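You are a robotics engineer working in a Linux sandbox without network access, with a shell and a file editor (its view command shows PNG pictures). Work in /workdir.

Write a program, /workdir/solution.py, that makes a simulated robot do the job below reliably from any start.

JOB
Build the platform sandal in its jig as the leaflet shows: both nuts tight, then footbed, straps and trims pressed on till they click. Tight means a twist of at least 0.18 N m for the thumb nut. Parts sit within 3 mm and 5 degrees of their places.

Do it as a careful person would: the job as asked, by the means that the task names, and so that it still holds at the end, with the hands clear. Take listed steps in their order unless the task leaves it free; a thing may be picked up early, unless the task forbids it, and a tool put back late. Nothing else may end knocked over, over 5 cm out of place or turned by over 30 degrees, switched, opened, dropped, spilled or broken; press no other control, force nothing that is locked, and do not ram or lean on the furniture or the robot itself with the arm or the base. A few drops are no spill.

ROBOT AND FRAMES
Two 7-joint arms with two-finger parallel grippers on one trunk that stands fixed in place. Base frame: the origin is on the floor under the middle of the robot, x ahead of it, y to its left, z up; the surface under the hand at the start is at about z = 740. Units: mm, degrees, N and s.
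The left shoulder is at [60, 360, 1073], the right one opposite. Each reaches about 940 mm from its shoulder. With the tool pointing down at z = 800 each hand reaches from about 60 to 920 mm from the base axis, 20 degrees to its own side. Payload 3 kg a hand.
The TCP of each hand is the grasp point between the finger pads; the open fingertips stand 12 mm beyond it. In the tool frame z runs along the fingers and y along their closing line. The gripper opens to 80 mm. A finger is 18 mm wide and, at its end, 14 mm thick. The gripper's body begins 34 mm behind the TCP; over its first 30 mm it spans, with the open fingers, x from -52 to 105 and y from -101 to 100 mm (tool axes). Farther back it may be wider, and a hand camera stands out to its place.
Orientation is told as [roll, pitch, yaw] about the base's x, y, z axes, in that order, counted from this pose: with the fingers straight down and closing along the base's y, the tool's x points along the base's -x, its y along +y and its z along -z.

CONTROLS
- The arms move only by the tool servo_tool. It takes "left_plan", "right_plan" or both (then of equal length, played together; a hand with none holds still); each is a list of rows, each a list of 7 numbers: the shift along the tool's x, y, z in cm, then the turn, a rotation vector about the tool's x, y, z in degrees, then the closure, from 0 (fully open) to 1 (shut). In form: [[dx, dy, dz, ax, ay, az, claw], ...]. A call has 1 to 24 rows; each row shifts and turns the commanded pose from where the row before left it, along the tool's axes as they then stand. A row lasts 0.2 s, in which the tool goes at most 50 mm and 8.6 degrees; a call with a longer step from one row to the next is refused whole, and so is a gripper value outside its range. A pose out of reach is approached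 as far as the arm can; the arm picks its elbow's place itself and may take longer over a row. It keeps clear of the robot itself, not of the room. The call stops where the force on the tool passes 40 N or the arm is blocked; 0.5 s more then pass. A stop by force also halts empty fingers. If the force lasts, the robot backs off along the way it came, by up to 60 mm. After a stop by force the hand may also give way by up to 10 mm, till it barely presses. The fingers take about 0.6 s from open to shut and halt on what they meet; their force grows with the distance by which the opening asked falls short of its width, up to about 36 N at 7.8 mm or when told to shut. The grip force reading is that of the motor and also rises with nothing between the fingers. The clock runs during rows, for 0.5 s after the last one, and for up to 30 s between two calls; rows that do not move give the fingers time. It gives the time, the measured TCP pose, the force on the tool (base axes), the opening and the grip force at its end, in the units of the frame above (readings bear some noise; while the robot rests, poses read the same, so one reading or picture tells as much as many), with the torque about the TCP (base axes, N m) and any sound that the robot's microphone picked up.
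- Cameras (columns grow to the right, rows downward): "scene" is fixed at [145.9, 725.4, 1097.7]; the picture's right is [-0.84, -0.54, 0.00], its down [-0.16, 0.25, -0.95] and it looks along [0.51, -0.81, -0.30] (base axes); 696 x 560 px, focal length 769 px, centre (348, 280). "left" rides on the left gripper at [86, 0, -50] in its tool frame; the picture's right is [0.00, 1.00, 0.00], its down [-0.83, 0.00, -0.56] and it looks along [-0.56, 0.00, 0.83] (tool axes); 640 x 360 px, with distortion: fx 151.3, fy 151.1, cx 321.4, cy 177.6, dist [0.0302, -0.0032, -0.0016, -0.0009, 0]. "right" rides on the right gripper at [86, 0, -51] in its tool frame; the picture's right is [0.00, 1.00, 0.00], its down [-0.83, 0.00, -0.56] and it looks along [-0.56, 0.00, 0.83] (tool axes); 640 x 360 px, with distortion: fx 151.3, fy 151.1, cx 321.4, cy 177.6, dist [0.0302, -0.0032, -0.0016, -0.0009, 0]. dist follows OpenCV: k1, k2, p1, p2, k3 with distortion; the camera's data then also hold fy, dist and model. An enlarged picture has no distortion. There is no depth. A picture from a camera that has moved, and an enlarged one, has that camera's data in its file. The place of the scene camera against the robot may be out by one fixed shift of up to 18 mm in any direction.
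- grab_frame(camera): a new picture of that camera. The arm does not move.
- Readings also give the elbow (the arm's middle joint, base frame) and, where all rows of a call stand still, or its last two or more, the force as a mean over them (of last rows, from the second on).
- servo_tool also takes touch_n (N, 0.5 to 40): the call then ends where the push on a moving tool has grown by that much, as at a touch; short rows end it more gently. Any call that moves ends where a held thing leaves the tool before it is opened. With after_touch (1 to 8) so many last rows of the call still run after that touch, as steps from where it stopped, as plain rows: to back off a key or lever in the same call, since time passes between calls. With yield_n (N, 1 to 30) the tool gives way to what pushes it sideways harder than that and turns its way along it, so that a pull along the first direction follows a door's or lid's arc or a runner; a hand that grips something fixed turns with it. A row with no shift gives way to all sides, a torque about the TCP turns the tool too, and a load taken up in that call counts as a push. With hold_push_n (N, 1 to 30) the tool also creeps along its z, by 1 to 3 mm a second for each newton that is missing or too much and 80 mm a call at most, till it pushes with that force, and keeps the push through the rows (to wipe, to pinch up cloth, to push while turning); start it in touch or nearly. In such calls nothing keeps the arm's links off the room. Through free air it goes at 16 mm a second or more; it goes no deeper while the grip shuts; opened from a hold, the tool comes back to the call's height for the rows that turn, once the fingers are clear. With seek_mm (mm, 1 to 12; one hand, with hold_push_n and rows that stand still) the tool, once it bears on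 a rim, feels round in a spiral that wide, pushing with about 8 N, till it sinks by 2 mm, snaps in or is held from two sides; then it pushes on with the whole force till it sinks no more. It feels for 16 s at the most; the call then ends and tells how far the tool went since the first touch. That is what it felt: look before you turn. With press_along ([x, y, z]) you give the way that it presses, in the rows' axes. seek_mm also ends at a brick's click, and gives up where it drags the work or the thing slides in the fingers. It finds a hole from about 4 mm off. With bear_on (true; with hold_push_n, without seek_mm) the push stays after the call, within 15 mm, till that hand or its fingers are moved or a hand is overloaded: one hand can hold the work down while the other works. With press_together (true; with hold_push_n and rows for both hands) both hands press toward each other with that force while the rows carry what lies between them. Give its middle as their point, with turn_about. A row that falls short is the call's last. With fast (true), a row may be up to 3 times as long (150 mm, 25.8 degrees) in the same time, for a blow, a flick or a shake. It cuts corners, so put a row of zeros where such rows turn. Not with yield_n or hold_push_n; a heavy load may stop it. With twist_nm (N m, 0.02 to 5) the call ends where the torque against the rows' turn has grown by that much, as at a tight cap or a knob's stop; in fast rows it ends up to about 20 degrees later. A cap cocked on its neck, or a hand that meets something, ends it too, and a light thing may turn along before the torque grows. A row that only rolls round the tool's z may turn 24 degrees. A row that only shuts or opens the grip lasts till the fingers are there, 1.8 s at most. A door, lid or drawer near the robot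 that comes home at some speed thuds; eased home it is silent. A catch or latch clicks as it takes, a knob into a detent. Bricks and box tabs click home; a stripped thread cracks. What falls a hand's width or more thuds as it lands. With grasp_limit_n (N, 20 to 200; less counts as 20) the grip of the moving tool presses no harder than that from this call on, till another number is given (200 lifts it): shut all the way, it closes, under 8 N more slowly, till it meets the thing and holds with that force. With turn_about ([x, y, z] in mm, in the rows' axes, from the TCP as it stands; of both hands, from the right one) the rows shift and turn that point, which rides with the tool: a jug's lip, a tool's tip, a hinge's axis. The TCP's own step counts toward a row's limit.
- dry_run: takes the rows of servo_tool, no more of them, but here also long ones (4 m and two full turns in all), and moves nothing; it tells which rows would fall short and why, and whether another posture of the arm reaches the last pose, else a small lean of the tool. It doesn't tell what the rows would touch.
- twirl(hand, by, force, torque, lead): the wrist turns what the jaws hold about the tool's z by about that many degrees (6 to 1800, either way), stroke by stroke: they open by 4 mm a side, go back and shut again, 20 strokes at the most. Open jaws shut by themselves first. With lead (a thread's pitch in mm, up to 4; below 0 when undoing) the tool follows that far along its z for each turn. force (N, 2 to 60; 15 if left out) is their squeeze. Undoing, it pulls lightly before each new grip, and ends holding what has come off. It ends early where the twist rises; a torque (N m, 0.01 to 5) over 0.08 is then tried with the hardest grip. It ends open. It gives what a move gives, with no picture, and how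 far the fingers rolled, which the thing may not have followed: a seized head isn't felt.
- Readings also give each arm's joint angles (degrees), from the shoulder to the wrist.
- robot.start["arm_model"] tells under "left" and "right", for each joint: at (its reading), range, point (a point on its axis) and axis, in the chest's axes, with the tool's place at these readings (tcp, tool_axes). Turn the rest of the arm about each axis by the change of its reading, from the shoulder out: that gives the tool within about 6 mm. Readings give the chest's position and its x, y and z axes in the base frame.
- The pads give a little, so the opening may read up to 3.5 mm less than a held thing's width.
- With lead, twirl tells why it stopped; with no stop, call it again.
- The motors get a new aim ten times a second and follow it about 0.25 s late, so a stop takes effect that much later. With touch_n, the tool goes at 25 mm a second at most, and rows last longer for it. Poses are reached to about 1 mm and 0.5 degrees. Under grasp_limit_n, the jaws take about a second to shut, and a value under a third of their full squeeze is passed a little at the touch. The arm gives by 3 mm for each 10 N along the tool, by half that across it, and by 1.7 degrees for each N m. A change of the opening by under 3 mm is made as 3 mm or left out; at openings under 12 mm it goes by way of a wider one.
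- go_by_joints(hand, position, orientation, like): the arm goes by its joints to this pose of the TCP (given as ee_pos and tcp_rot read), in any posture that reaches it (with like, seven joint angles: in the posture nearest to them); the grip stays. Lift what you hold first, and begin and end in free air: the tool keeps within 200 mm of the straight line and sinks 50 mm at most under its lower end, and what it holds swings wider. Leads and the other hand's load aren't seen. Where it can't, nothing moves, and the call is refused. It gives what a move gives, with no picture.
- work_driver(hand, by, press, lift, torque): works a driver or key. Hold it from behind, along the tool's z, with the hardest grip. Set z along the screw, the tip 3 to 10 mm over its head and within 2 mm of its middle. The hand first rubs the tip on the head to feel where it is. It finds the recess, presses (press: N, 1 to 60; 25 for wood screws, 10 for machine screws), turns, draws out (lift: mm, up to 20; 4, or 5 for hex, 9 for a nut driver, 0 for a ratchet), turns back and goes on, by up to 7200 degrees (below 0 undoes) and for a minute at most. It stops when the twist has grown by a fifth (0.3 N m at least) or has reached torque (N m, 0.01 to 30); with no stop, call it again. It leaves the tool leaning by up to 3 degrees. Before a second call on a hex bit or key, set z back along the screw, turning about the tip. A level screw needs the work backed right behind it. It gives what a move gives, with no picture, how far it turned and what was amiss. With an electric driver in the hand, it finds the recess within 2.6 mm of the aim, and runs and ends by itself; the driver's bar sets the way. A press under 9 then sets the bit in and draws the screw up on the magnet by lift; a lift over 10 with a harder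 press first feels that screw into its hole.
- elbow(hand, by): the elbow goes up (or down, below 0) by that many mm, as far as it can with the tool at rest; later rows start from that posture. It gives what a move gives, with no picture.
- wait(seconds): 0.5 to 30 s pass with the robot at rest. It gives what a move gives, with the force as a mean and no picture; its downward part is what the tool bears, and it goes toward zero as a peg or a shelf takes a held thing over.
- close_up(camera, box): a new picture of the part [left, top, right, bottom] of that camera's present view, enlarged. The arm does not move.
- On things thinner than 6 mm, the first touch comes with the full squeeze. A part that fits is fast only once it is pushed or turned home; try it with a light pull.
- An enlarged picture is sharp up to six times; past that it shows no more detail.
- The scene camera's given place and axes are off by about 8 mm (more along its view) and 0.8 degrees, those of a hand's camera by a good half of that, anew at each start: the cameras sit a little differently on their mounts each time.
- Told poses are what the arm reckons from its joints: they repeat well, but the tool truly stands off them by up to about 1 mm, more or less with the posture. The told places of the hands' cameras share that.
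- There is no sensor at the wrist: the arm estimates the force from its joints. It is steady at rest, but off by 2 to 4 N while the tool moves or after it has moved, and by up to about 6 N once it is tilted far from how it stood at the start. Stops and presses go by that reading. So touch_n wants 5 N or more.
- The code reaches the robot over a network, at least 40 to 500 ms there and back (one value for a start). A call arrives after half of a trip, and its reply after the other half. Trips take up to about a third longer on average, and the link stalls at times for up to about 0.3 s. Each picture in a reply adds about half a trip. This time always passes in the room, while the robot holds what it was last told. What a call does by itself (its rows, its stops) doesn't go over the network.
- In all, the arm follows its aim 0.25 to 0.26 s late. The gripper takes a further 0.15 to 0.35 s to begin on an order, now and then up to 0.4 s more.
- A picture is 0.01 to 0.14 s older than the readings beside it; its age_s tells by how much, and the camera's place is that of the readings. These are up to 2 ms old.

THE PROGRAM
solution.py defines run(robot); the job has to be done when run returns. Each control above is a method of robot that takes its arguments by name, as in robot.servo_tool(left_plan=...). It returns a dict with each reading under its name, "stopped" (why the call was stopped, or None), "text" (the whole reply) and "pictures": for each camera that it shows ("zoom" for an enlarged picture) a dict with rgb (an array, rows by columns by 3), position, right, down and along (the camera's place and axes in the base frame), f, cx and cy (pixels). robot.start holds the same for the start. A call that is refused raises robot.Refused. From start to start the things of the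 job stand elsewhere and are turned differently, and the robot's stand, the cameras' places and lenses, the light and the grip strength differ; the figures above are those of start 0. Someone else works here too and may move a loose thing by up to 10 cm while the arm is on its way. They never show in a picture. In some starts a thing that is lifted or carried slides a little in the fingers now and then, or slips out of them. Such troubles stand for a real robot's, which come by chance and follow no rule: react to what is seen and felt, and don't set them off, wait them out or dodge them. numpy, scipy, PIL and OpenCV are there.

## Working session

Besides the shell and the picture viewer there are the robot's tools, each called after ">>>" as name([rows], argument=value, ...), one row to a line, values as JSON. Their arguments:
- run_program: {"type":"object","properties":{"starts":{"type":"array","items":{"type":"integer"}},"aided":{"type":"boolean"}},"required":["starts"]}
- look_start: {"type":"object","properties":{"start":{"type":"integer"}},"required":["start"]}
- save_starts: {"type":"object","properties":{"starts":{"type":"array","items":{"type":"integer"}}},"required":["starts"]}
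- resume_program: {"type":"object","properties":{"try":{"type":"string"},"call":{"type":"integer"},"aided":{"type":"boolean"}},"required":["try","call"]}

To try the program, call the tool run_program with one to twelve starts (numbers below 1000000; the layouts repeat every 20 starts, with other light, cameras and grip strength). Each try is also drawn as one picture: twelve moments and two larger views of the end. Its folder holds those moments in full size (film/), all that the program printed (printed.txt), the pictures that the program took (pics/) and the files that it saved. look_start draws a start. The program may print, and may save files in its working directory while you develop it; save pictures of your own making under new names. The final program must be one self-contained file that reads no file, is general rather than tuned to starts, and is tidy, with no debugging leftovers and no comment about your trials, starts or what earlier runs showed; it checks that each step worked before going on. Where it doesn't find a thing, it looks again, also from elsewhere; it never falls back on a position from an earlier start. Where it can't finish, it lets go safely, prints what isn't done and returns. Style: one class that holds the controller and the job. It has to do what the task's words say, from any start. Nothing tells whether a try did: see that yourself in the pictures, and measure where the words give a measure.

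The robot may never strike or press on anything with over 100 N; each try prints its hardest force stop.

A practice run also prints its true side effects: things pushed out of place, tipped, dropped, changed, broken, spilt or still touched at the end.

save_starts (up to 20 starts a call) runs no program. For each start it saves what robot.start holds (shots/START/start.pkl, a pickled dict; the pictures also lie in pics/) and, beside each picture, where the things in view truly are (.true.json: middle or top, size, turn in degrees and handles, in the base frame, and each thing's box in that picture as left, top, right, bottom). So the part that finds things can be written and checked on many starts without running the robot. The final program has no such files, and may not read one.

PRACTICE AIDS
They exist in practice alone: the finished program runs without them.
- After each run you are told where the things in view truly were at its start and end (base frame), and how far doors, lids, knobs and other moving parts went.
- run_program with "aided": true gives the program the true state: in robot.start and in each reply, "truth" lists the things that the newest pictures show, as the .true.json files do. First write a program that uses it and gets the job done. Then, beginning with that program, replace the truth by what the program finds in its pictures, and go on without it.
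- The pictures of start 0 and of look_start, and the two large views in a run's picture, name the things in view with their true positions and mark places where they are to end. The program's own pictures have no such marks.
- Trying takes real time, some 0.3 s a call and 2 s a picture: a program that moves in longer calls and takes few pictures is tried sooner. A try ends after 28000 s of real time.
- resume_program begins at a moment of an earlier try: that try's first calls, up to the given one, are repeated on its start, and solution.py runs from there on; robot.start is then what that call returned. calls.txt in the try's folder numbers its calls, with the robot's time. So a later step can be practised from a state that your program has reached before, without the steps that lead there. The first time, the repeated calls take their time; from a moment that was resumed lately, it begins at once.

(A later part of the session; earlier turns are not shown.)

View /workdir/pics/a.png

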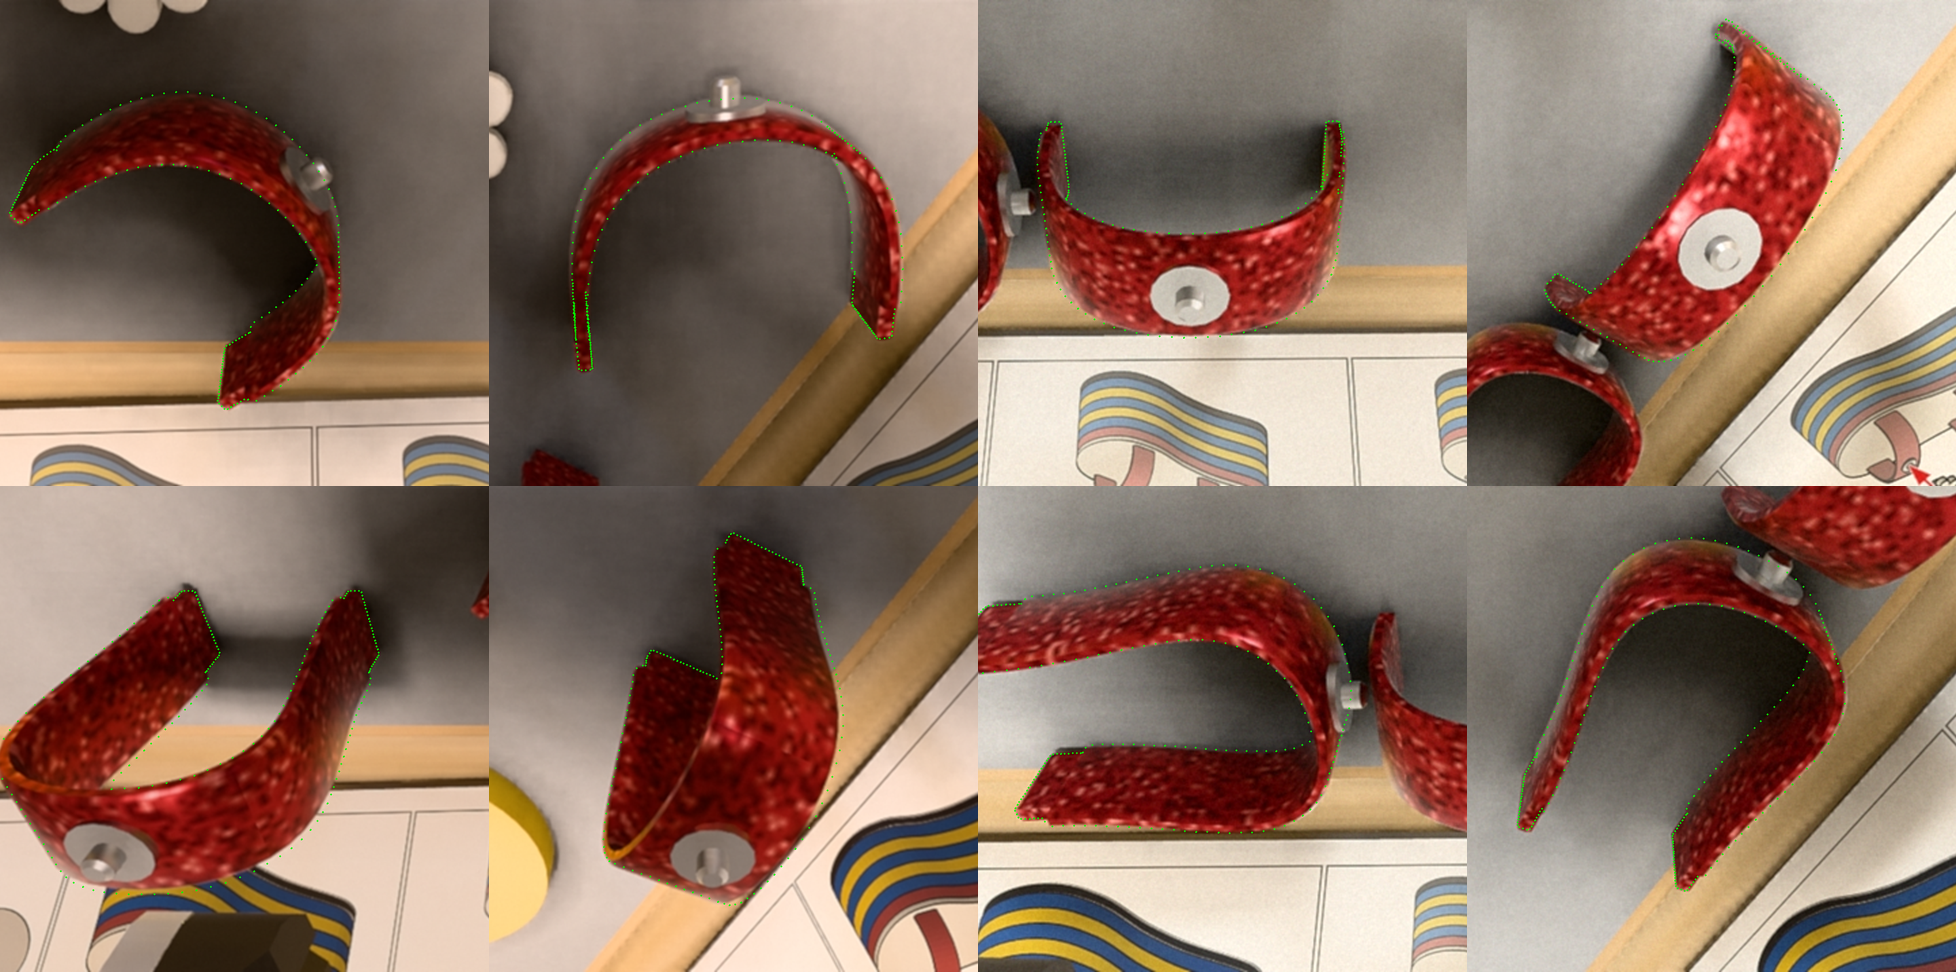

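```bash
cd /workdir && ls -la . src dev runs && cat src/a_shapes.py && cat src/c_vision.py
```

```text
.:
total 52
drwxr-xr-x  8 agent agent 4096 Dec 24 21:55 .
drwxr-xr-x 22 root  root  4096 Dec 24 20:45 ..
drwxr-xr-x  2 agent agent 4096 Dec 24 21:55 dev
-rw-r--r--  1 agent agent  362 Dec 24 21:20 last.py
-rw-r--r--  1 agent agent 1135 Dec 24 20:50 lay.py
-rw-r--r--  1 agent agent  583 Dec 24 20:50 mont.py
drwxr-xr-x  2 agent agent 4096 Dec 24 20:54 pics
drwxr-xr-x 12 agent agent 4096 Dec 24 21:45 runs
drwxr-xr-x 22 agent agent 4096 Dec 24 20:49 shots
-rw-r--r--  1 agent agent 5450 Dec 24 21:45 solution.py
drwxr-xr-x  2 agent agent 4096 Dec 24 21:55 src
drwxr-xr-x  3 agent agent 4096 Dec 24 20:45 start0

dev:
total 292
drwxr-xr-x 2 agent agent   4096 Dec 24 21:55 .
drwxr-xr-x 8 agent agent   4096 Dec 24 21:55 ..
-rw-r--r-- 1 agent agent   3776 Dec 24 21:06 base0.py
-rw-r--r-- 1 agent agent    491 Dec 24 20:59 cal1.pkl
-rw-r--r-- 1 agent agent    924 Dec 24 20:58 cal1.py
-rw-r--r-- 1 agent agent   1175 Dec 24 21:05 env.py
-rw-r--r-- 1 agent agent   2739 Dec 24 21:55 fitstrap.py
-rw-r--r-- 1 agent agent    828 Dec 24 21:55 off.py
-rw-r--r-- 1 agent agent 245376 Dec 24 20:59 outline_pts.npy
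-rw-r--r-- 1 agent agent    496 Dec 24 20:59 shp.py
-rw-r--r-- 1 agent agent   2727 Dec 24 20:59 shp2.py
-rw-r--r-- 1 agent agent   1013 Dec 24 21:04 shp3.py
-rw-r--r-- 1 agent agent    730 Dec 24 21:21 shp4.py
-rw-r--r-- 1 agent agent   2110 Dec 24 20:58 vt.py

runs:
total 48
drwxr-xr-x 12 agent agent 4096 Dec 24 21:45 .
drwxr-xr-x  8 agent agent 4096 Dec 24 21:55 ..
drwxr-xr-x  3 agent agent 4096 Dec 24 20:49 002_start1
drwxr-xr-x  4 agent agent 4096 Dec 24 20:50 003_start0
drwxr-xr-x  4 agent agent 4096 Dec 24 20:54 004_start0
drwxr-xr-x  4 agent agent 4096 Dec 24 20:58 005_start3
drwxr-xr-x  4 agent agent 4096 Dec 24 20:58 005_start4
drwxr-xr-x  4 agent agent 4096 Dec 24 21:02 006_start0
drwxr-xr-x  4 agent agent 4096 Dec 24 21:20 007_start10
drwxr-xr-x  4 agent agent 4096 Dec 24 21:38 008_start10
drwxr-xr-x  4 agent agent 4096 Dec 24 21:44 009_start10
drwxr-xr-x  4 agent agent 4096 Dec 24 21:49 010_start10

src:
total 28
drwxr-xr-x 2 agent agent 4096 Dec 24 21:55 .
drwxr-xr-x 8 agent agent 4096 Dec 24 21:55 ..
-rw-r--r-- 1 agent agent 8411 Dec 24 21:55 a_shapes.py
-rw-r--r-- 1 agent agent 6357 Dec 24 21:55 c_vision.py
"""Builds the platform sandal of the leaflet with two arms and their hand cameras.

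Units are mm, degrees and N.  A pose is a 4 x 4 matrix in the base frame.  A part's own frame has
its origin in the middle of its underside and z up; a sole's x points to its toe.
"""
import itertools
from types import SimpleNamespace

import cv2
import numpy as np
from scipy import fft, ndimage
from scipy.interpolate import CubicSpline
from scipy.spatial.transform import Rotation

# The kit, as the leaflet shows it.
LAYER_ORDER = ("blue", "yellow", "blue", "yellow", "blue")
SOLE_HALF = [(-112, 0), (-110.4, 10), (-104.7, 20), (-96, 27.1), (-84, 30.9), (-72, 31), (-54, 29.4),
             (-30, 28), (-6, 29.7), (12, 32.6), (30, 37), (45, 40.2), (60, 41.1), (78, 39.2),
             (90, 34.7), (102, 24.9), (108.3, 15.5), (112, 0)]
OUTSOLE, LAYER, FOOTBED, NUT = 8.0, 12.0, 16.0, 10.0    # thicknesses
STUDS, STUD_TOP, PITCH = (22.0, -82.0), 78.0, 1.25
TAB = 8.0
STRAPS = {
    "toe": SimpleNamespace(slot=60.0, hold=27.0, height=57.0, trim="daisy", half=[
        (33.5, 0), (33.5, 8), (34, 18), (32, 30), (24, 41), (12, 47), (0, 48.5)]),
    "instep": SimpleNamespace(slot=-30.0, hold=52.0, height=83.0, trim="button", half=[
        (21, 0), (21, 8), (23, 26), (26, 46), (25, 60), (16, 71), (0, 74.5)]),
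}

# Colour cues: weights of log red, green and blue that fall from a part to its surroundings.
BLUE, YELLOW, RED, DARK, LIGHT, ANY = np.array([
    (-0.8, 0, 0.8), (0.2, 0.8, -1), (1, -1, 0), (-0.3, -0.3, -0.3), (0.3, 0.3, 0.3), (0, 0, 0)])

UP = np.array([0.0, 0.0, 1.0])


def turn(vector):
    """The rotation matrix of a rotation vector in degrees."""
    return Rotation.from_rotvec(vector, degrees=True).as_matrix()


def rotvec(matrix):
    return Rotation.from_matrix(matrix[:3, :3]).as_rotvec(degrees=True)


def frame(shift=(0, 0, 0), rotation=(0, 0, 0)):
    """A pose from a position and a rotation vector or matrix."""
    pose = np.eye(4)
    pose[:3, :3] = turn(rotation) if np.ndim(rotation) == 1 else rotation
    pose[:3, 3] = shift
    return pose


def inverse(pose):
    return frame(-pose[:3, :3].T @ pose[:3, 3], pose[:3, :3].T)


def placed(pose, points):
    return np.asarray(points, float) @ pose[:3, :3].T + pose[:3, 3]


def unit(vectors):
    return vectors / np.maximum(np.linalg.norm(vectors, axis=-1, keepdims=True), 1e-9)


def spaced(line, step):
    """Evenly spaced points along an open polyline."""
    way = np.r_[0, np.cumsum(np.linalg.norm(np.diff(line, axis=0), axis=1))]
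    at = np.linspace(0, way[-1], int(way[-1] / step) + 2)
    return np.column_stack([np.interp(at, way, column) for column in line.T])


def smooth(knots, step, ends="not-a-knot"):
    """Evenly spaced points on the spline through the knots."""
    way = np.r_[0, np.cumsum(np.linalg.norm(np.diff(knots, axis=0), axis=1))]
    return spaced(CubicSpline(way, knots, bc_type=ends)(np.linspace(0, way[-1], 600)), step)


def ring(radius, count=24, x=0.0):
    angle = np.linspace(0, 2 * np.pi, count, endpoint=False)
    return np.column_stack([x + radius * np.cos(angle), radius * np.sin(angle)])


def oblong(x0, x1, y0, y1):
    return np.array([(x0, y0), (x1, y0), (x1, y1), (x0, y1)], float)


def at_height(points, z):
    return np.column_stack([points, np.full(len(points), z)])


def prism(outline, low, high, cue, step=2.0, top=None, axes=np.eye(3)):
    """Samples of the edges of an upright prism over an anticlockwise outline.

    A sample has a point, a tangent, the normals of its two faces and a colour cue.  It shows where
    just one of the faces is in sight; a crease (the upper rim, if `top` gives its cue) shows always.
    """
    ahead = np.roll(outline, -1, axis=0)
    tangents = at_height(unit(ahead - outline), 0)
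    walls = np.cross(tangents, UP)
    rows = []
    for a, b, tangent, wall, before in zip(outline, ahead, tangents, walls, np.roll(walls, 1, axis=0)):
        count = max(1, round(np.linalg.norm(b - a) / step))
        for point in a + (b - a) * (np.arange(count)[:, None] + 0.5) / count:
            rows.append([[*point, high], tangent, UP, wall, cue if top is None else top, top is not None])
            if low < high:
                rows.append([[*point, low], tangent, -UP, wall, cue, False])
        for z in np.arange(low + step / 2, high, step):
            rows.append([[*a, z], UP, before, wall, cue, False])
    point, tangent, one, two, cues, crease = (np.array(column) for column in zip(*rows))
    return dict(point=point @ axes, tangent=tangent @ axes, one=one @ axes, two=two @ axes, cue=cues,
                crease=crease)


def opening(outline, z, cue, step=1.0):
    """The rim of a hole or slot."""
    return prism(outline[::-1], z, z, cue, step, top=cue)


def filled(outline, step=1.5):
    """A grid of points inside an outline."""
    low, high = outline.min(axis=0), outline.max(axis=0)
    grid = itertools.product(np.arange(low[0], high[0], step), np.arange(low[1], high[1], step))
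    contour = outline.astype(np.float32)
    return np.array([point for point in grid if cv2.pointPolygonTest(contour, point, False) >= 0])


def shape(pieces, outline, low, high, **more):
    """A flat part: its edges, the face it shows from above and a cloud of points that bounds it."""
    edges = {key: np.concatenate([piece[key] for piece in pieces]) for key in pieces[0]}
    cloud = np.vstack([at_height(filled(outline), high), at_height(outline, high), at_height(outline, low)])
    return SimpleNamespace(**edges, outline=outline, face=high, cloud=cloud, skin=None, **more)


def strap_shape(half):
    """An arch 26 wide (x) and 3 thick, with a narrower tab at each foot."""
    half = np.array(half, float)
    line = smooth(np.vstack([half[1:], half[-2:0:-1] * (-1, 1)]), 2.5, ((1, (0, 1)), (1, (0, -1))))
    along = unit(np.gradient(line, axis=0))
    normal = along[:, ::-1] * (1, -1)
    axes = np.array([(0, 1, 0), (0, 0, 1), (1, 0, 0)], float)
    outer, inner = line + 1.5 * normal, line - 1.5 * normal
    pieces = [prism(np.vstack([outer, inner[::-1]]), -13, 13, RED, axes=axes)]
    cells = [(np.array([outer[i], outer[i + 1], inner[i + 1], inner[i]]), 13) for i in range(len(line) - 1)]
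    for foot in (half[0, 0], -half[0, 0]):
        tab = oblong(foot - 1.5, foot + 1.5, 0, half[1, 1])
        pieces.append(prism(tab, -10, 10, RED, 1.0, axes=axes))
        cells.append((tab, 10))
    edges = {key: np.concatenate([piece[key] for piece in pieces]) for key in pieces[0]}
    skin = np.array([np.vstack([at_height(cell, -w), at_height(cell, w)]) @ axes for cell, w in cells])
    middle = spaced(np.vstack([half[0], line, half[0] * (-1, 1)]), 1.5)
    cloud = np.vstack([at_height(middle, w) for w in np.linspace(-13, 13, 15)]) @ axes
    return SimpleNamespace(**edges, skin=skin, cloud=cloud, line=at_height(line, 0) @ axes,
                           normal=at_height(normal, 0) @ axes)


def kit_shapes():
    half = np.array(SOLE_HALF, float)
    sole = smooth(np.vstack([half * (1, -1), half[-2::-1]]), 3.0, "periodic")[:-1]
    holes = [opening(ring(4.6, 28, x), LAYER, ANY) for x in STUDS]
    slots = [opening(oblong(s.slot - 10.6, s.slot + 10.6, y - 2.4, y + 2.4), FOOTBED, LIGHT)
             for s in STRAPS.values() for y in (s.half[0][0], -s.half[0][0])]
    petal = smooth(np.array([(11.6, -4.8), (15.4, -4.4), (18, -2.2), (18.7, 0), (18, 2.2), (15.4, 4.4),
                             (11.6, 4.8)]), 1.5)[:-1]
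    petals = np.vstack([petal @ turn([0, 0, angle])[:2, :2].T for angle in range(0, 360, 45)])
    nut, button = ring(13, 12), ring(11)
    shapes = dict(
        outsole=shape([prism(sole, 0, OUTSOLE, DARK, 3)], sole, 0, OUTSOLE, period=360),
        blue=shape([prism(sole, 0, LAYER, BLUE, 3), *holes], sole, 0, LAYER, period=360),
        yellow=shape([prism(sole, 0, LAYER, YELLOW, 3), *holes], sole, 0, LAYER, period=360),
        footbed=shape([prism(sole, 0, FOOTBED, RED, 3, top=ANY), *slots], sole, 0, FOOTBED, period=360),
        nut=shape([prism(nut, 0, NUT, YELLOW, 1, top=ANY), opening(ring(4.3), NUT, LIGHT)], nut, 0, NUT,
                  period=30),
        daisy=shape([prism(petals, 8, 13, ANY, 1.5, top=ANY), prism(ring(6), 13, 15, YELLOW, 1.5)], petals,
                    0, 13, period=45),
        button=shape([prism(button, 0, 10, YELLOW, 1.4)], button, 0, 10, period=15))
    return shapes | {name: strap_shape(strap.half) for name, strap in STRAPS.items()}


    # ---- Fitting a part's edges to pictures ----

    def camera(self, view, lens=None):
        """The true pose of the camera that took the view."""
        return view.told @ (self.lens[view.hand] if lens is None else lens)

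    def project(self, view, points, camera=None):
        local = placed(inverse(self.camera(view) if camera is None else camera), points)
        return view.centre + view.f * local[..., :2] / np.maximum(local[..., 2:], 5.0)

    @staticmethod
    def sample(image, pixels):
        pixels = pixels.astype(np.float32)
        if pixels.ndim == 2:
            return SandalBuilder.sample(image, pixels[:, None])[:, 0]
        return cv2.remap(image, pixels[..., 0], pixels[..., 1], cv2.INTER_LINEAR)

    @staticmethod
    def blurred(view, sigma):
        if sigma not in view.blurs:
            view.blurs[sigma] = cv2.GaussianBlur(view.rgb.astype(np.float32), (0, 0), sigma)
        return view.blurs[sigma]

    def cover(self, view, solids):
        """A mask of the pixels on which convex solids (given by their corners) fall."""
        mask = np.zeros(view.rgb.shape[:2], np.uint8)
        for corners in solids:
            pixels = np.clip(self.project(view, corners), -3000, 3000)
            cv2.fillConvexPoly(mask, cv2.convexHull(np.round(pixels * 8).astype(np.int32)), 1, shift=3)
        return mask

    def shown_edges(self, view, model, pose):
        """The edge samples that should show: their indices, pixels and outward normals."""
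        eye = placed(inverse(pose), self.camera(view)[:3, 3]) - model.point
        one, two = ((face * eye).sum(axis=1) > 0 for face in (model.one, model.two))
        index = np.flatnonzero((one ^ two) | (model.crease & one))
        point = model.point[index]
        pixels, ahead, outside = (self.project(view, placed(pose, point + 0.1 * step)) for step in
                                  (0, model.tangent[index], model.one[index] + model.two[index]))
        normals = unit(ahead - pixels)[:, ::-1] * (1, -1)
        walls = self.project(view, placed(pose, point + 0.1 * model.two[index]))
        outside = np.where(model.crease[index, None], walls, outside)
        normals *= np.where(((outside - pixels) * normals).sum(axis=1) < 0, -1, 1)[:, None]
        keep = self.sample(view.free, pixels) > 0
        if model.skin is not None:
            keep &= self.sample(self.cover(view, placed(pose, model.skin)), pixels + 3 * normals) == 0
        return index[keep], pixels[keep], normals[keep]

    def match(self, view, model, pose, reach):
        """For each shown edge sample, the likeliest edge of the picture within `reach` pixels."""
        index, pixels, normals = self.shown_edges(view, model, pose)
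        if len(index) < 10:
            return None
        fine = reach <= 3
        step = reach / 8
        offsets = np.arange(-11, 12) * step
        image = self.blurred(view, 0.8 if fine else 1.5 if reach < 16 else 3.0)
        line = self.sample(image, pixels[:, None] + offsets[:, None] * normals[:, None])
        if fine:
            strength = np.linalg.norm(line[:, 1:-5] - line[:, 5:-1], axis=2) / (line.mean(axis=(1, 2))[:, None] + 30)
        else:
            line = np.log(line + 12)
            drop = sum(line[:, 3 - k:20 - k] - line[:, 3 + k:20 + k] for k in (1, 2, 3)) / 3
            cue = model.cue[index]
            signed = np.einsum("nsc,nc->ns", drop, cue)
            contrast = np.linalg.norm(drop, axis=2) * 0.4
            strength = np.where(cue.any(axis=1)[:, None], np.maximum(signed, 0) + 0.15 * contrast, contrast)
        best = np.argmax(strength * np.exp(-0.5 * (offsets[3:-3] / reach) ** 2), axis=1)
        rows, inner = np.arange(len(best)), np.clip(best, 1, 15)
        before, peak, after = (strength[rows, inner + k] for k in (-1, 0, 1))
        shift = np.clip(0.5 * (before - after) / np.minimum(before - 2 * peak + after, -1e-6), -1, 1)
        weight = peak ** 2 / (peak ** 2 + (0.04 if fine else 0.08) ** 2) * (best == inner)
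        offset = (inner - 8 + shift) * step
        return SimpleNamespace(view=view, index=index, points=model.point[index], normals=normals,
                               found=pixels + offset[:, None] * normals, offset=offset, weight=weight)

    def misfit(self, match, pose, lens=None):
        pixels = self.project(match.view, placed(pose, match.points), self.camera(match.view, lens))
        return ((pixels - match.found) * match.normals).sum(axis=1)

    @staticmethod
    def solve(misfits, weights, start, spread, scale, rounds=3):
        """Robust least squares; `spread` is how far each unknown is expected to be from zero."""
        x = np.array(start, float)
        for _ in range(rounds):
            error = misfits(x)
            slopes = np.column_stack([(misfits(x + step) - error) / 0.01 for step in 0.01 * np.eye(len(x))])
            weight = weights / (1 + (error / scale) ** 2) ** 2 / (3 * scale) ** 2
            x -= np.linalg.solve(slopes.T @ (slopes * weight[:, None]) + np.diag(spread ** -2.0),
                                 slopes.T @ (weight * error) + x / spread ** 2)
        return x

    def fit(self, views, kind, guess, spread, about=None, reaches=(12, 8, 5, 3, 2)):
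        """Refines a pose; gives it with the share of its edges that the pictures confirm.

        `spread` is the doubt in the guess: shifts and turns along the axes of the frame `about`.
        """
        model = self.shapes[kind]
        if about is None:
            about = frame(placed(guess, model.cloud.mean(axis=0)))
        local = inverse(about) @ guess

        def posed(x):
            return about @ frame(x[:3], x[3:]) @ local

        x = np.zeros(6)
        for reach in (*reaches, None):
            matches = [self.match(view, model, posed(x), reach or 3) for view in views]
            matches = [match for match in matches if match]
            if not matches:
                return guess, 0.0
            weights = np.concatenate([match.weight for match in matches])
            if reach:
                x = self.solve(lambda y: np.concatenate([self.misfit(m, posed(y)) for m in matches]),
                               weights, x, np.array(spread, float), reach / 2, rounds=2)
        offsets = np.concatenate([match.offset for match in matches])
        return posed(x), float(np.mean(weights * np.exp(-(offsets / 1.5) ** 2)))
```

```bash
cd /workdir && cat dev/base0.py dev/off.py dev/vt.py mont.py last.py lay.py && cat solution.py | tail -80
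```

```text
import numpy as np, cv2, pickle, time
from scipy.spatial.transform import Rotation as Rot
DOWN=np.diag([-1.,1.,-1.])
def rv(v): return Rot.from_rotvec(np.radians(v)).as_matrix()
def ori(yaw,tx=0,ty=0): return rv([tx,ty,0])@rv([0,0,yaw])@DOWN
class B:
    def __init__(s,robot):
        s.r=robot; s.st=robot.start; s.grip={'left':0,'right':0}; s.shots=[]
        s.yaw={h:np.array([s.st[h+'_tcp_rot'][2],0,0.]) for h in s.grip}
    def call(s,n,**k):
        r=getattr(s.r,n)(**k)
        if 'left_ee_pos' in r: s.st=r
        return r
    def p(s,h): return np.array(s.st[h+'_ee_pos'])
    def R(s,h): return Rot.from_euler('xyz',s.st[h+'_tcp_rot'],degrees=True).as_matrix()@DOWN
    def rows(s,h,p,o,step=40,turn=8):
        p0=s.p(h);R0=s.R(h);o0=s.yaw[h];o=np.array(o,float);p=np.array(p,float)
        n=int(max(1,np.ceil(np.linalg.norm(p-p0)/step),np.ceil(np.linalg.norm(o-o0)/turn)))
        out=[];pp,RR=p0,R0
        for i in range(1,n+1):
            q=p0+(p-p0)*i/n;Q=ori(*(o0+(o-o0)*i/n))
            out.append([*(RR.T@(q-pp)/10),*np.degrees(Rot.from_matrix(RR.T@Q).as_rotvec()),s.grip[h]])
            pp,RR=q,Q
        return [[float(x) for x in r] for r in out]
    def move(s,h,p,o=None,step=40,turn=7.5,**k):
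        if o is None:o=s.yaw[h]
        rows=s.rows(h,p,o,step,turn)
        for i in range(0,len(rows),24):
            r=s.call('servo_tool',**{h+'_plan':rows[i:i+24]},**k)
            if r['stopped']: break
        s.yaw[h]=np.array(o,float)
        return r
    def setgrip(s,h,c,**k):
        s.grip[h]=c
        return s.call('servo_tool',**{h+'_plan':[[0,0,0,0,0,0,c]]},**k)
    def keep(s,h,pic,r,tag):
        s.shots.append(dict(pic,hand=h,p=s.p(h),R=s.R(h),q=s.st[h+'_joint angles'],w=s.st[h+'_grip_width'],tag=tag,truth=r.get('truth')))
        return s.shots[-1]
    def frame(s,h,tag=''):
        r=s.call('grab_frame',camera=h); return s.keep(h,r['pictures'][h],r,tag)
    def zoom(s,h,P,size,tag=''):
        R=s.R(h);c=s.p(h)+R@[86,0,-50]
        A=np.array([[0,1,0],[-.8268,0,-.5625],[-.5625,0,.8268]])@R.T
        v=A@(np.array(P)-c);c0=s.r.start['pictures'][h]
        uv=cv2.projectPoints(v[None],np.zeros(3),np.zeros(3),np.array([[c0['f'],0,c0['cx']],[0,c0['fy'],c0['cy']],[0,0,1]]),c0['dist'])[0].ravel()
        hw=max(size/2/v[2]*c0['f'],30)
        box=[max(0,uv[0]-hw*16/9),max(0,uv[1]-hw),min(640,uv[0]+hw*16/9),min(360,uv[1]+hw)]
        r=s.call('close_up',camera=h,box=[int(round(b)) for b in box]); return s.keep(h,r['pictures']['zoom'],r,tag)
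    def show(s,h,tag=''):
        st=s.st
        print(tag,'t',st['clock'],'p',st[h+'_ee_pos'],'r',st[h+'_tcp_rot'],'F',st[h+'_ft_force'],'T',st[h+'_ft_torque'],'w',st[h+'_grip_width'],st[h+'_gripper_force'],'stop',(st['stopped'] or '')[:75],[ (k,v) for k,v in st.items() if not k.startswith(('left','right','chest','clock','text','pictures','stopped','truth','arm_model'))])
    def save(s): pickle.dump(s.shots,open('shots.pkl','wb'))
    def truth(s):
        r=s.call('grab_frame',camera='scene');T={}
        for t in r['truth']: T.setdefault(t['name'],[]).append(t)
        return T
    def snap(s,P,size):
        c=s.r.start['pictures']['scene'] if 'scene' in s.r.start['pictures'] else s.call('grab_frame',camera='scene')['pictures']['scene']
        v=np.array([c['right'],c['down'],c['along']])@(np.array(P)-c['position']);u=c['cx']+c['f']*v[0]/v[2];w=c['cy']+c['f']*v[1]/v[2];k=size/2/v[2]*c['f']
        r=s.call('close_up',camera='scene',box=[int(u-k*1.24),int(w-k),int(u+k*1.24),int(w+k)])
        s.shots.append(dict(r['pictures']['zoom'],tag='scene'))
    def init(s):
        s.r.start['pictures']={c:s.call('grab_frame',camera=c)['pictures'][c] for c in('scene','left','right')}
        for h in s.grip: s.grip[h]=0 if s.st[h+'_gripper_force']<3 else 1
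import sys,pickle,numpy as np,cv2
sys.path.append('/workdir')
np.set_printoptions(precision=2,suppress=True,linewidth=170)
src=open('/workdir/src/a_shapes.py').read()+'class SandalBuilder:\n'+open('/workdir/src/c_vision.py').read()
exec(src)
def mkview(s,hand=None):
    A=np.array([s['right'],s['down'],s['along']]).T;U,_,V=np.linalg.svd(A)
    free=np.zeros(s['rgb'].shape[:2],np.uint8);free[4:-4,4:-4]=1
    return SimpleNamespace(hand=hand or s['hand'],told=frame(s['position'],U@V),f=s['f'],centre=np.array([s['cx'],s['cy']]),rgb=s['rgb'],blurs={},free=free)
def overlay(b,v,kind,pose,k=2):
    im=cv2.resize(v.rgb,None,fx=k,fy=k,interpolation=cv2.INTER_CUBIC)
    _,px,_=b.shown_edges(v,b.shapes[kind],pose)
    for p in px: cv2.circle(im,tuple(np.round(((p+.5)*k-.5)*4).astype(int)),4,(0,255,0),-1,shift=2)
    return im
import numpy as np, cv2, pickle
from scipy.spatial.transform import Rotation as Rot
from scipy.optimize import least_squares
np.set_printoptions(precision=2,suppress=True,linewidth=160)
def rv(v): return Rot.from_rotvec(np.radians(v)).as_matrix()
def cam(s,c=np.zeros(6)):
    A=np.array([s['right'],s['down'],s['along']]).T
    U,_,V=np.linalg.svd(A);A=U@V
    return np.array(s['position'])+s['R']@c[:3],A@rv(c[3:6])
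def proj(s,P,c=np.zeros(6)):
    o,A=cam(s,c);v=(np.asarray(P,float)-o)@A
    f=s['f']*(1+c[6]) if len(c)>6 else s['f']
    return np.stack([s['cx']+f*v[...,0]/v[...,2],s['cy']+f*v[...,1]/v[...,2]],-1)
def back(s,uv,z,c=np.zeros(6)):
    o,A=cam(s,c);uv=np.asarray(uv,float)
    d=np.stack([(uv[...,0]-s['cx'])/s['f'],(uv[...,1]-s['cy'])/s['f'],np.ones(uv.shape[:-1])],-1)@A.T
    return o+d*((z-o[2])/d[...,2])[...,None]
def ortho(s,ctr,half,res,c=np.zeros(6),ex=(1,0,0),ey=(0,1,0)):
    xs=np.arange(-half[0],half[0]+1e-6,res);ys=np.arange(-half[1],half[1]+1e-6,res)
    X,Y=np.meshgrid(xs,ys)
    P=np.array(ctr)+X[...,None]*np.array(ex)+Y[...,None]*np.array(ey)
    uv=proj(s,P,c).astype(np.float32)
    return cv2.remap(s['rgb'],uv[...,0],uv[...,1],cv2.INTER_CUBIC),xs,ys
def hole(s,P,c=np.zeros(6)):
    uv=proj(s,P,c)
    if not(25<uv[0]<615 and 25<uv[1]<333): return None
    im,xs,ys=ortho(s,P,(18,18),0.1,c)
    g=cv2.GaussianBlur(im[...,0].astype(np.float32),(0,0),1.5)
    top=np.median(g)
    m=(g<top*0.82).astype(np.uint8)
    n,l,st,ce=cv2.connectedComponentsWithStats(m)
    for k in range(1,n):
        if 4000<st[k,4]<11000 and abs(st[k,2]-st[k,3])<15:
            c0=ce[k];a=np.linspace(0,2*np.pi,48,endpoint=False);r=np.arange(30,65,0.5)
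            pr=cv2.remap(g,(c0[0]+np.cos(a)[:,None]*r).astype(np.float32),(c0[1]+np.sin(a)[:,None]*r).astype(np.float32),cv2.INTER_LINEAR)
            rr=r[np.argmax(np.gradient(pr,axis=1),1)]
            A=np.c_[np.ones(48),np.cos(a),np.sin(a)]
            f=least_squares(lambda x:A@x-rr,[45,0,0],loss='soft_l1').x
            Q=np.array(P)+[xs[0]+(c0[0]+f[1])*.1,ys[0]+(c0[1]+f[2])*.1,0]
            return proj(s,Q,c),f[0]*.2,Q
import sys
from PIL import Image
def mont(files,out,cols=2,scale=1):
    ims=[Image.open(f).convert('RGB') if isinstance(f,str) else Image.fromarray(f) for f in files]
    if scale!=1: ims=[i.resize((int(i.width*scale),int(i.height*scale)),Image.LANCZOS) for i in ims]
    w=max(i.width for i in ims);h=max(i.height for i in ims)
    rows=(len(ims)+cols-1)//cols
    W=Image.new('RGB',(w*cols,h*rows))
    for j,im in enumerate(ims): W.paste(im,((j%cols)*w,(j//cols)*h))
    W.save(out)
if __name__=='__main__':
    mont(sys.argv[4:],sys.argv[1],int(sys.argv[2]),float(sys.argv[3]))
import pickle,glob,sys
from mont import mont
d=sys.argv[1];S=pickle.load(open(d+'/shots.pkl','rb'))
import cv2
ims=[s['rgb'] if s['rgb'].shape[0]<400 else cv2.resize(s['rgb'],(447,360),interpolation=cv2.INTER_AREA) for s in S]
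sel=eval('ims['+sys.argv[2]+']') if len(sys.argv)>2 else ims
mont(sel,'pics/a.png',4 if len(sel)>6 else 3,0.75 if len(sel)>6 else 0.9)
import json,pickle
def things(i):
    T={}
    for c in ['scene','left','right']:
        for t in json.load(open(f'shots/{i}/pics/000_{c}.true.json'))['things']:
            T[(t['name'],tuple(t['centre']))]=t
    return [t for k,t in sorted(T.items())]
if __name__=='__main__':
  for i in range(20):
    T=things(i)
    o=[t for t in T if 'outsole' in t['name']][0]['centre']
    out=[]
    for t in T:
        c=[int(t['centre'][0]-o[0]),int(t['centre'][1]-o[1]),int(t['centre'][2])]
        n=t['name']
        if n in('napkin','sandal outsole','sandal project board'): continue
        if n in('platform layer','sandal footbed') and c[0]==75 and t['yaw']==0: continue
        if 'leaflet' in n:
            out.append(f"leaf{c}");continue
        if 'strap' in n and 'button' not in n: out.append(f"{n[:3].upper()}{c} y{t['yaw']:.0f} t{t['tilt']} top{t['foot_top_z'][1]:.0f}")
        elif n in('platform layer','sandal footbed'): out.append(f"{n[-5:]}{c[:2]} y{t['yaw']:.0f} t{t['tilt']}")
        else: out.append(f"{n[-4:]}{c[:2]}"+(f"T{t['tilt']}" if t.get('tilt') else ''))
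    print(i,o[:2],' '.join(out).replace(', ',','))
        for i in range(1,n+1):
            q=p0+(p-p0)*i/n;Q=ori(*(o0+(o-o0)*i/n))
            out.append([*(RR.T@(q-pp)/10),*np.degrees(Rot.from_matrix(RR.T@Q).as_rotvec()),s.grip[h]])
            pp,RR=q,Q
        return [[float(x) for x in r] for r in out]
    def move(s,h,p,o=None,step=40,turn=7.5,**k):
        if o is None:o=s.yaw[h]
        rows=s.rows(h,p,o,step,turn)
        for i in range(0,len(rows),24):
            r=s.call('servo_tool',**{h+'_plan':rows[i:i+24]},**k)
            if r['stopped']: break
        s.yaw[h]=np.array(o,float)
        return r
    def setgrip(s,h,c,**k):
        s.grip[h]=c
        return s.call('servo_tool',**{h+'_plan':[[0,0,0,0,0,0,c]]},**k)
    def keep(s,h,pic,r,tag):
        s.shots.append(dict(pic,hand=h,p=s.p(h),R=s.R(h),q=s.st[h+'_joint angles'],w=s.st[h+'_grip_width'],tag=tag,truth=r.get('truth')))
        return s.shots[-1]
    def frame(s,h,tag=''):
        r=s.call('grab_frame',camera=h); return s.keep(h,r['pictures'][h],r,tag)
    def zoom(s,h,P,size,tag=''):
        R=s.R(h);c=s.p(h)+R@[86,0,-50]
        A=np.array([[0,1,0],[-.8268,0,-.5625],[-.5625,0,.8268]])@R.T
        v=A@(np.array(P)-c);c0=s.r.start['pictures'][h]
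        uv=cv2.projectPoints(v[None],np.zeros(3),np.zeros(3),np.array([[c0['f'],0,c0['cx']],[0,c0['fy'],c0['cy']],[0,0,1]]),c0['dist'])[0].ravel()
        hw=max(size/2/v[2]*c0['f'],30)
        box=[max(0,uv[0]-hw*16/9),max(0,uv[1]-hw),min(640,uv[0]+hw*16/9),min(360,uv[1]+hw)]
        r=s.call('close_up',camera=h,box=[int(round(b)) for b in box]); return s.keep(h,r['pictures']['zoom'],r,tag)
    def show(s,h,tag=''):
        st=s.st
        print(tag,'t',st['clock'],'p',st[h+'_ee_pos'],'r',st[h+'_tcp_rot'],'F',st[h+'_ft_force'],'T',st[h+'_ft_torque'],'w',st[h+'_grip_width'],st[h+'_gripper_force'],'stop',(st['stopped'] or '')[:75],[ (k,v) for k,v in st.items() if not k.startswith(('left','right','chest','clock','text','pictures','stopped','truth','arm_model'))])
    def save(s): pickle.dump(s.shots,open('shots.pkl','wb'))
    def truth(s):
        r=s.call('grab_frame',camera='scene');T={}
        for t in r['truth']: T.setdefault(t['name'],[]).append(t)
        return T
    def snap(s,P,size):
        c=s.r.start['pictures']['scene'] if 'scene' in s.r.start['pictures'] else s.call('grab_frame',camera='scene')['pictures']['scene']
        v=np.array([c['right'],c['down'],c['along']])@(np.array(P)-c['position']);u=c['cx']+c['f']*v[0]/v[2];w=c['cy']+c['f']*v[1]/v[2];k=size/2/v[2]*c['f']
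        r=s.call('close_up',camera='scene',box=[int(u-k*1.24),int(w-k),int(u+k*1.24),int(w+k)])
        s.shots.append(dict(r['pictures']['zoom'],tag='scene'))
    def init(s):
        s.r.start['pictures']={c:s.call('grab_frame',camera=c)['pictures'][c] for c in('scene','left','right')}
        for h in s.grip: s.grip[h]=0 if s.st[h+'_gripper_force']<3 else 1
np.set_printoptions(precision=2,suppress=True,linewidth=200)
def run(robot):
    b=B(robot);t0=time.time();b.init()
    def tr(*ns):
        T=b.truth()
        for n in ns: print('   TRUE',n,[(t['centre'],t['yaw'],t['tilt']) for t in T.get(n,[])])
        return T
    o=np.array([580,-30,0.]);h='right'
    P=o+[0,-22,0];b.grip[h]=0.5
    b.move(h,P+[0,0,900],[60,0,0])
    R=ori(60);C=P+[0,0,900.]
    def go(q,n=1):
        nonlocal C
        d=R.T@(q-C)/10/n;C=q
        b.call('servo_tool',right_plan=[[*map(float,d),0,0,0,.5]]*n);print(C-P,'err',b.p(h)-C,b.st[h+'_tcp_rot'],b.st[h+'_joint angles'])
    rng=np.random.default_rng(1)
    for i in range(4):
        go(P+[0,0,900]+rng.uniform(-25,25,3),2);go(P+[0,0,900.],2);go(P+[0,0,890.],2)
    b.call('wait',seconds=3);print('wait',b.p(h)-C)
    def turn(a,n,c):
        out=[]
        for i in range(n):
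            b.call('servo_tool',right_plan=[[0,0,0,0,0,a,c]]);out.append((b.st[h+'_tcp_rot'][2],b.st[h+'_ft_torque'][2],b.st[h+'_grip_width']))
        print(np.array(out).T)
    turn(3,5,.5);turn(-3,5,.5)
    b.move(h,P+[0,0,832],[49+15,0,0],step=20);b.setgrip(h,1);tr('thumb nut')
    turn(2,14,1);tr('thumb nut');turn(-2,16,1);tr('thumb nut')
    b.setgrip(h,.5);b.yaw[h][0]=b.st[h+'_tcp_rot'][2];b.move(h,P+[0,0,900]);b.move(h,[480,-300,900])
    h='left';P=o+[0,82,0];b.grip[h]=.5
    b.move(h,P+[0,0,900],[-20,0,0]);b.move(h,P+[0,0,832],step=20);b.setgrip(h,1)
    out=[]
    for i in range(12):
        b.call('servo_tool',left_plan=[[0,0,0,0,0,-2,1]]);out.append((b.st[h+'_tcp_rot'][2],b.st[h+'_ft_torque'][2],b.st[h+'_grip_width']))
    print(np.array(out).T);tr('thumb nut')
    print(time.time()-t0)
```

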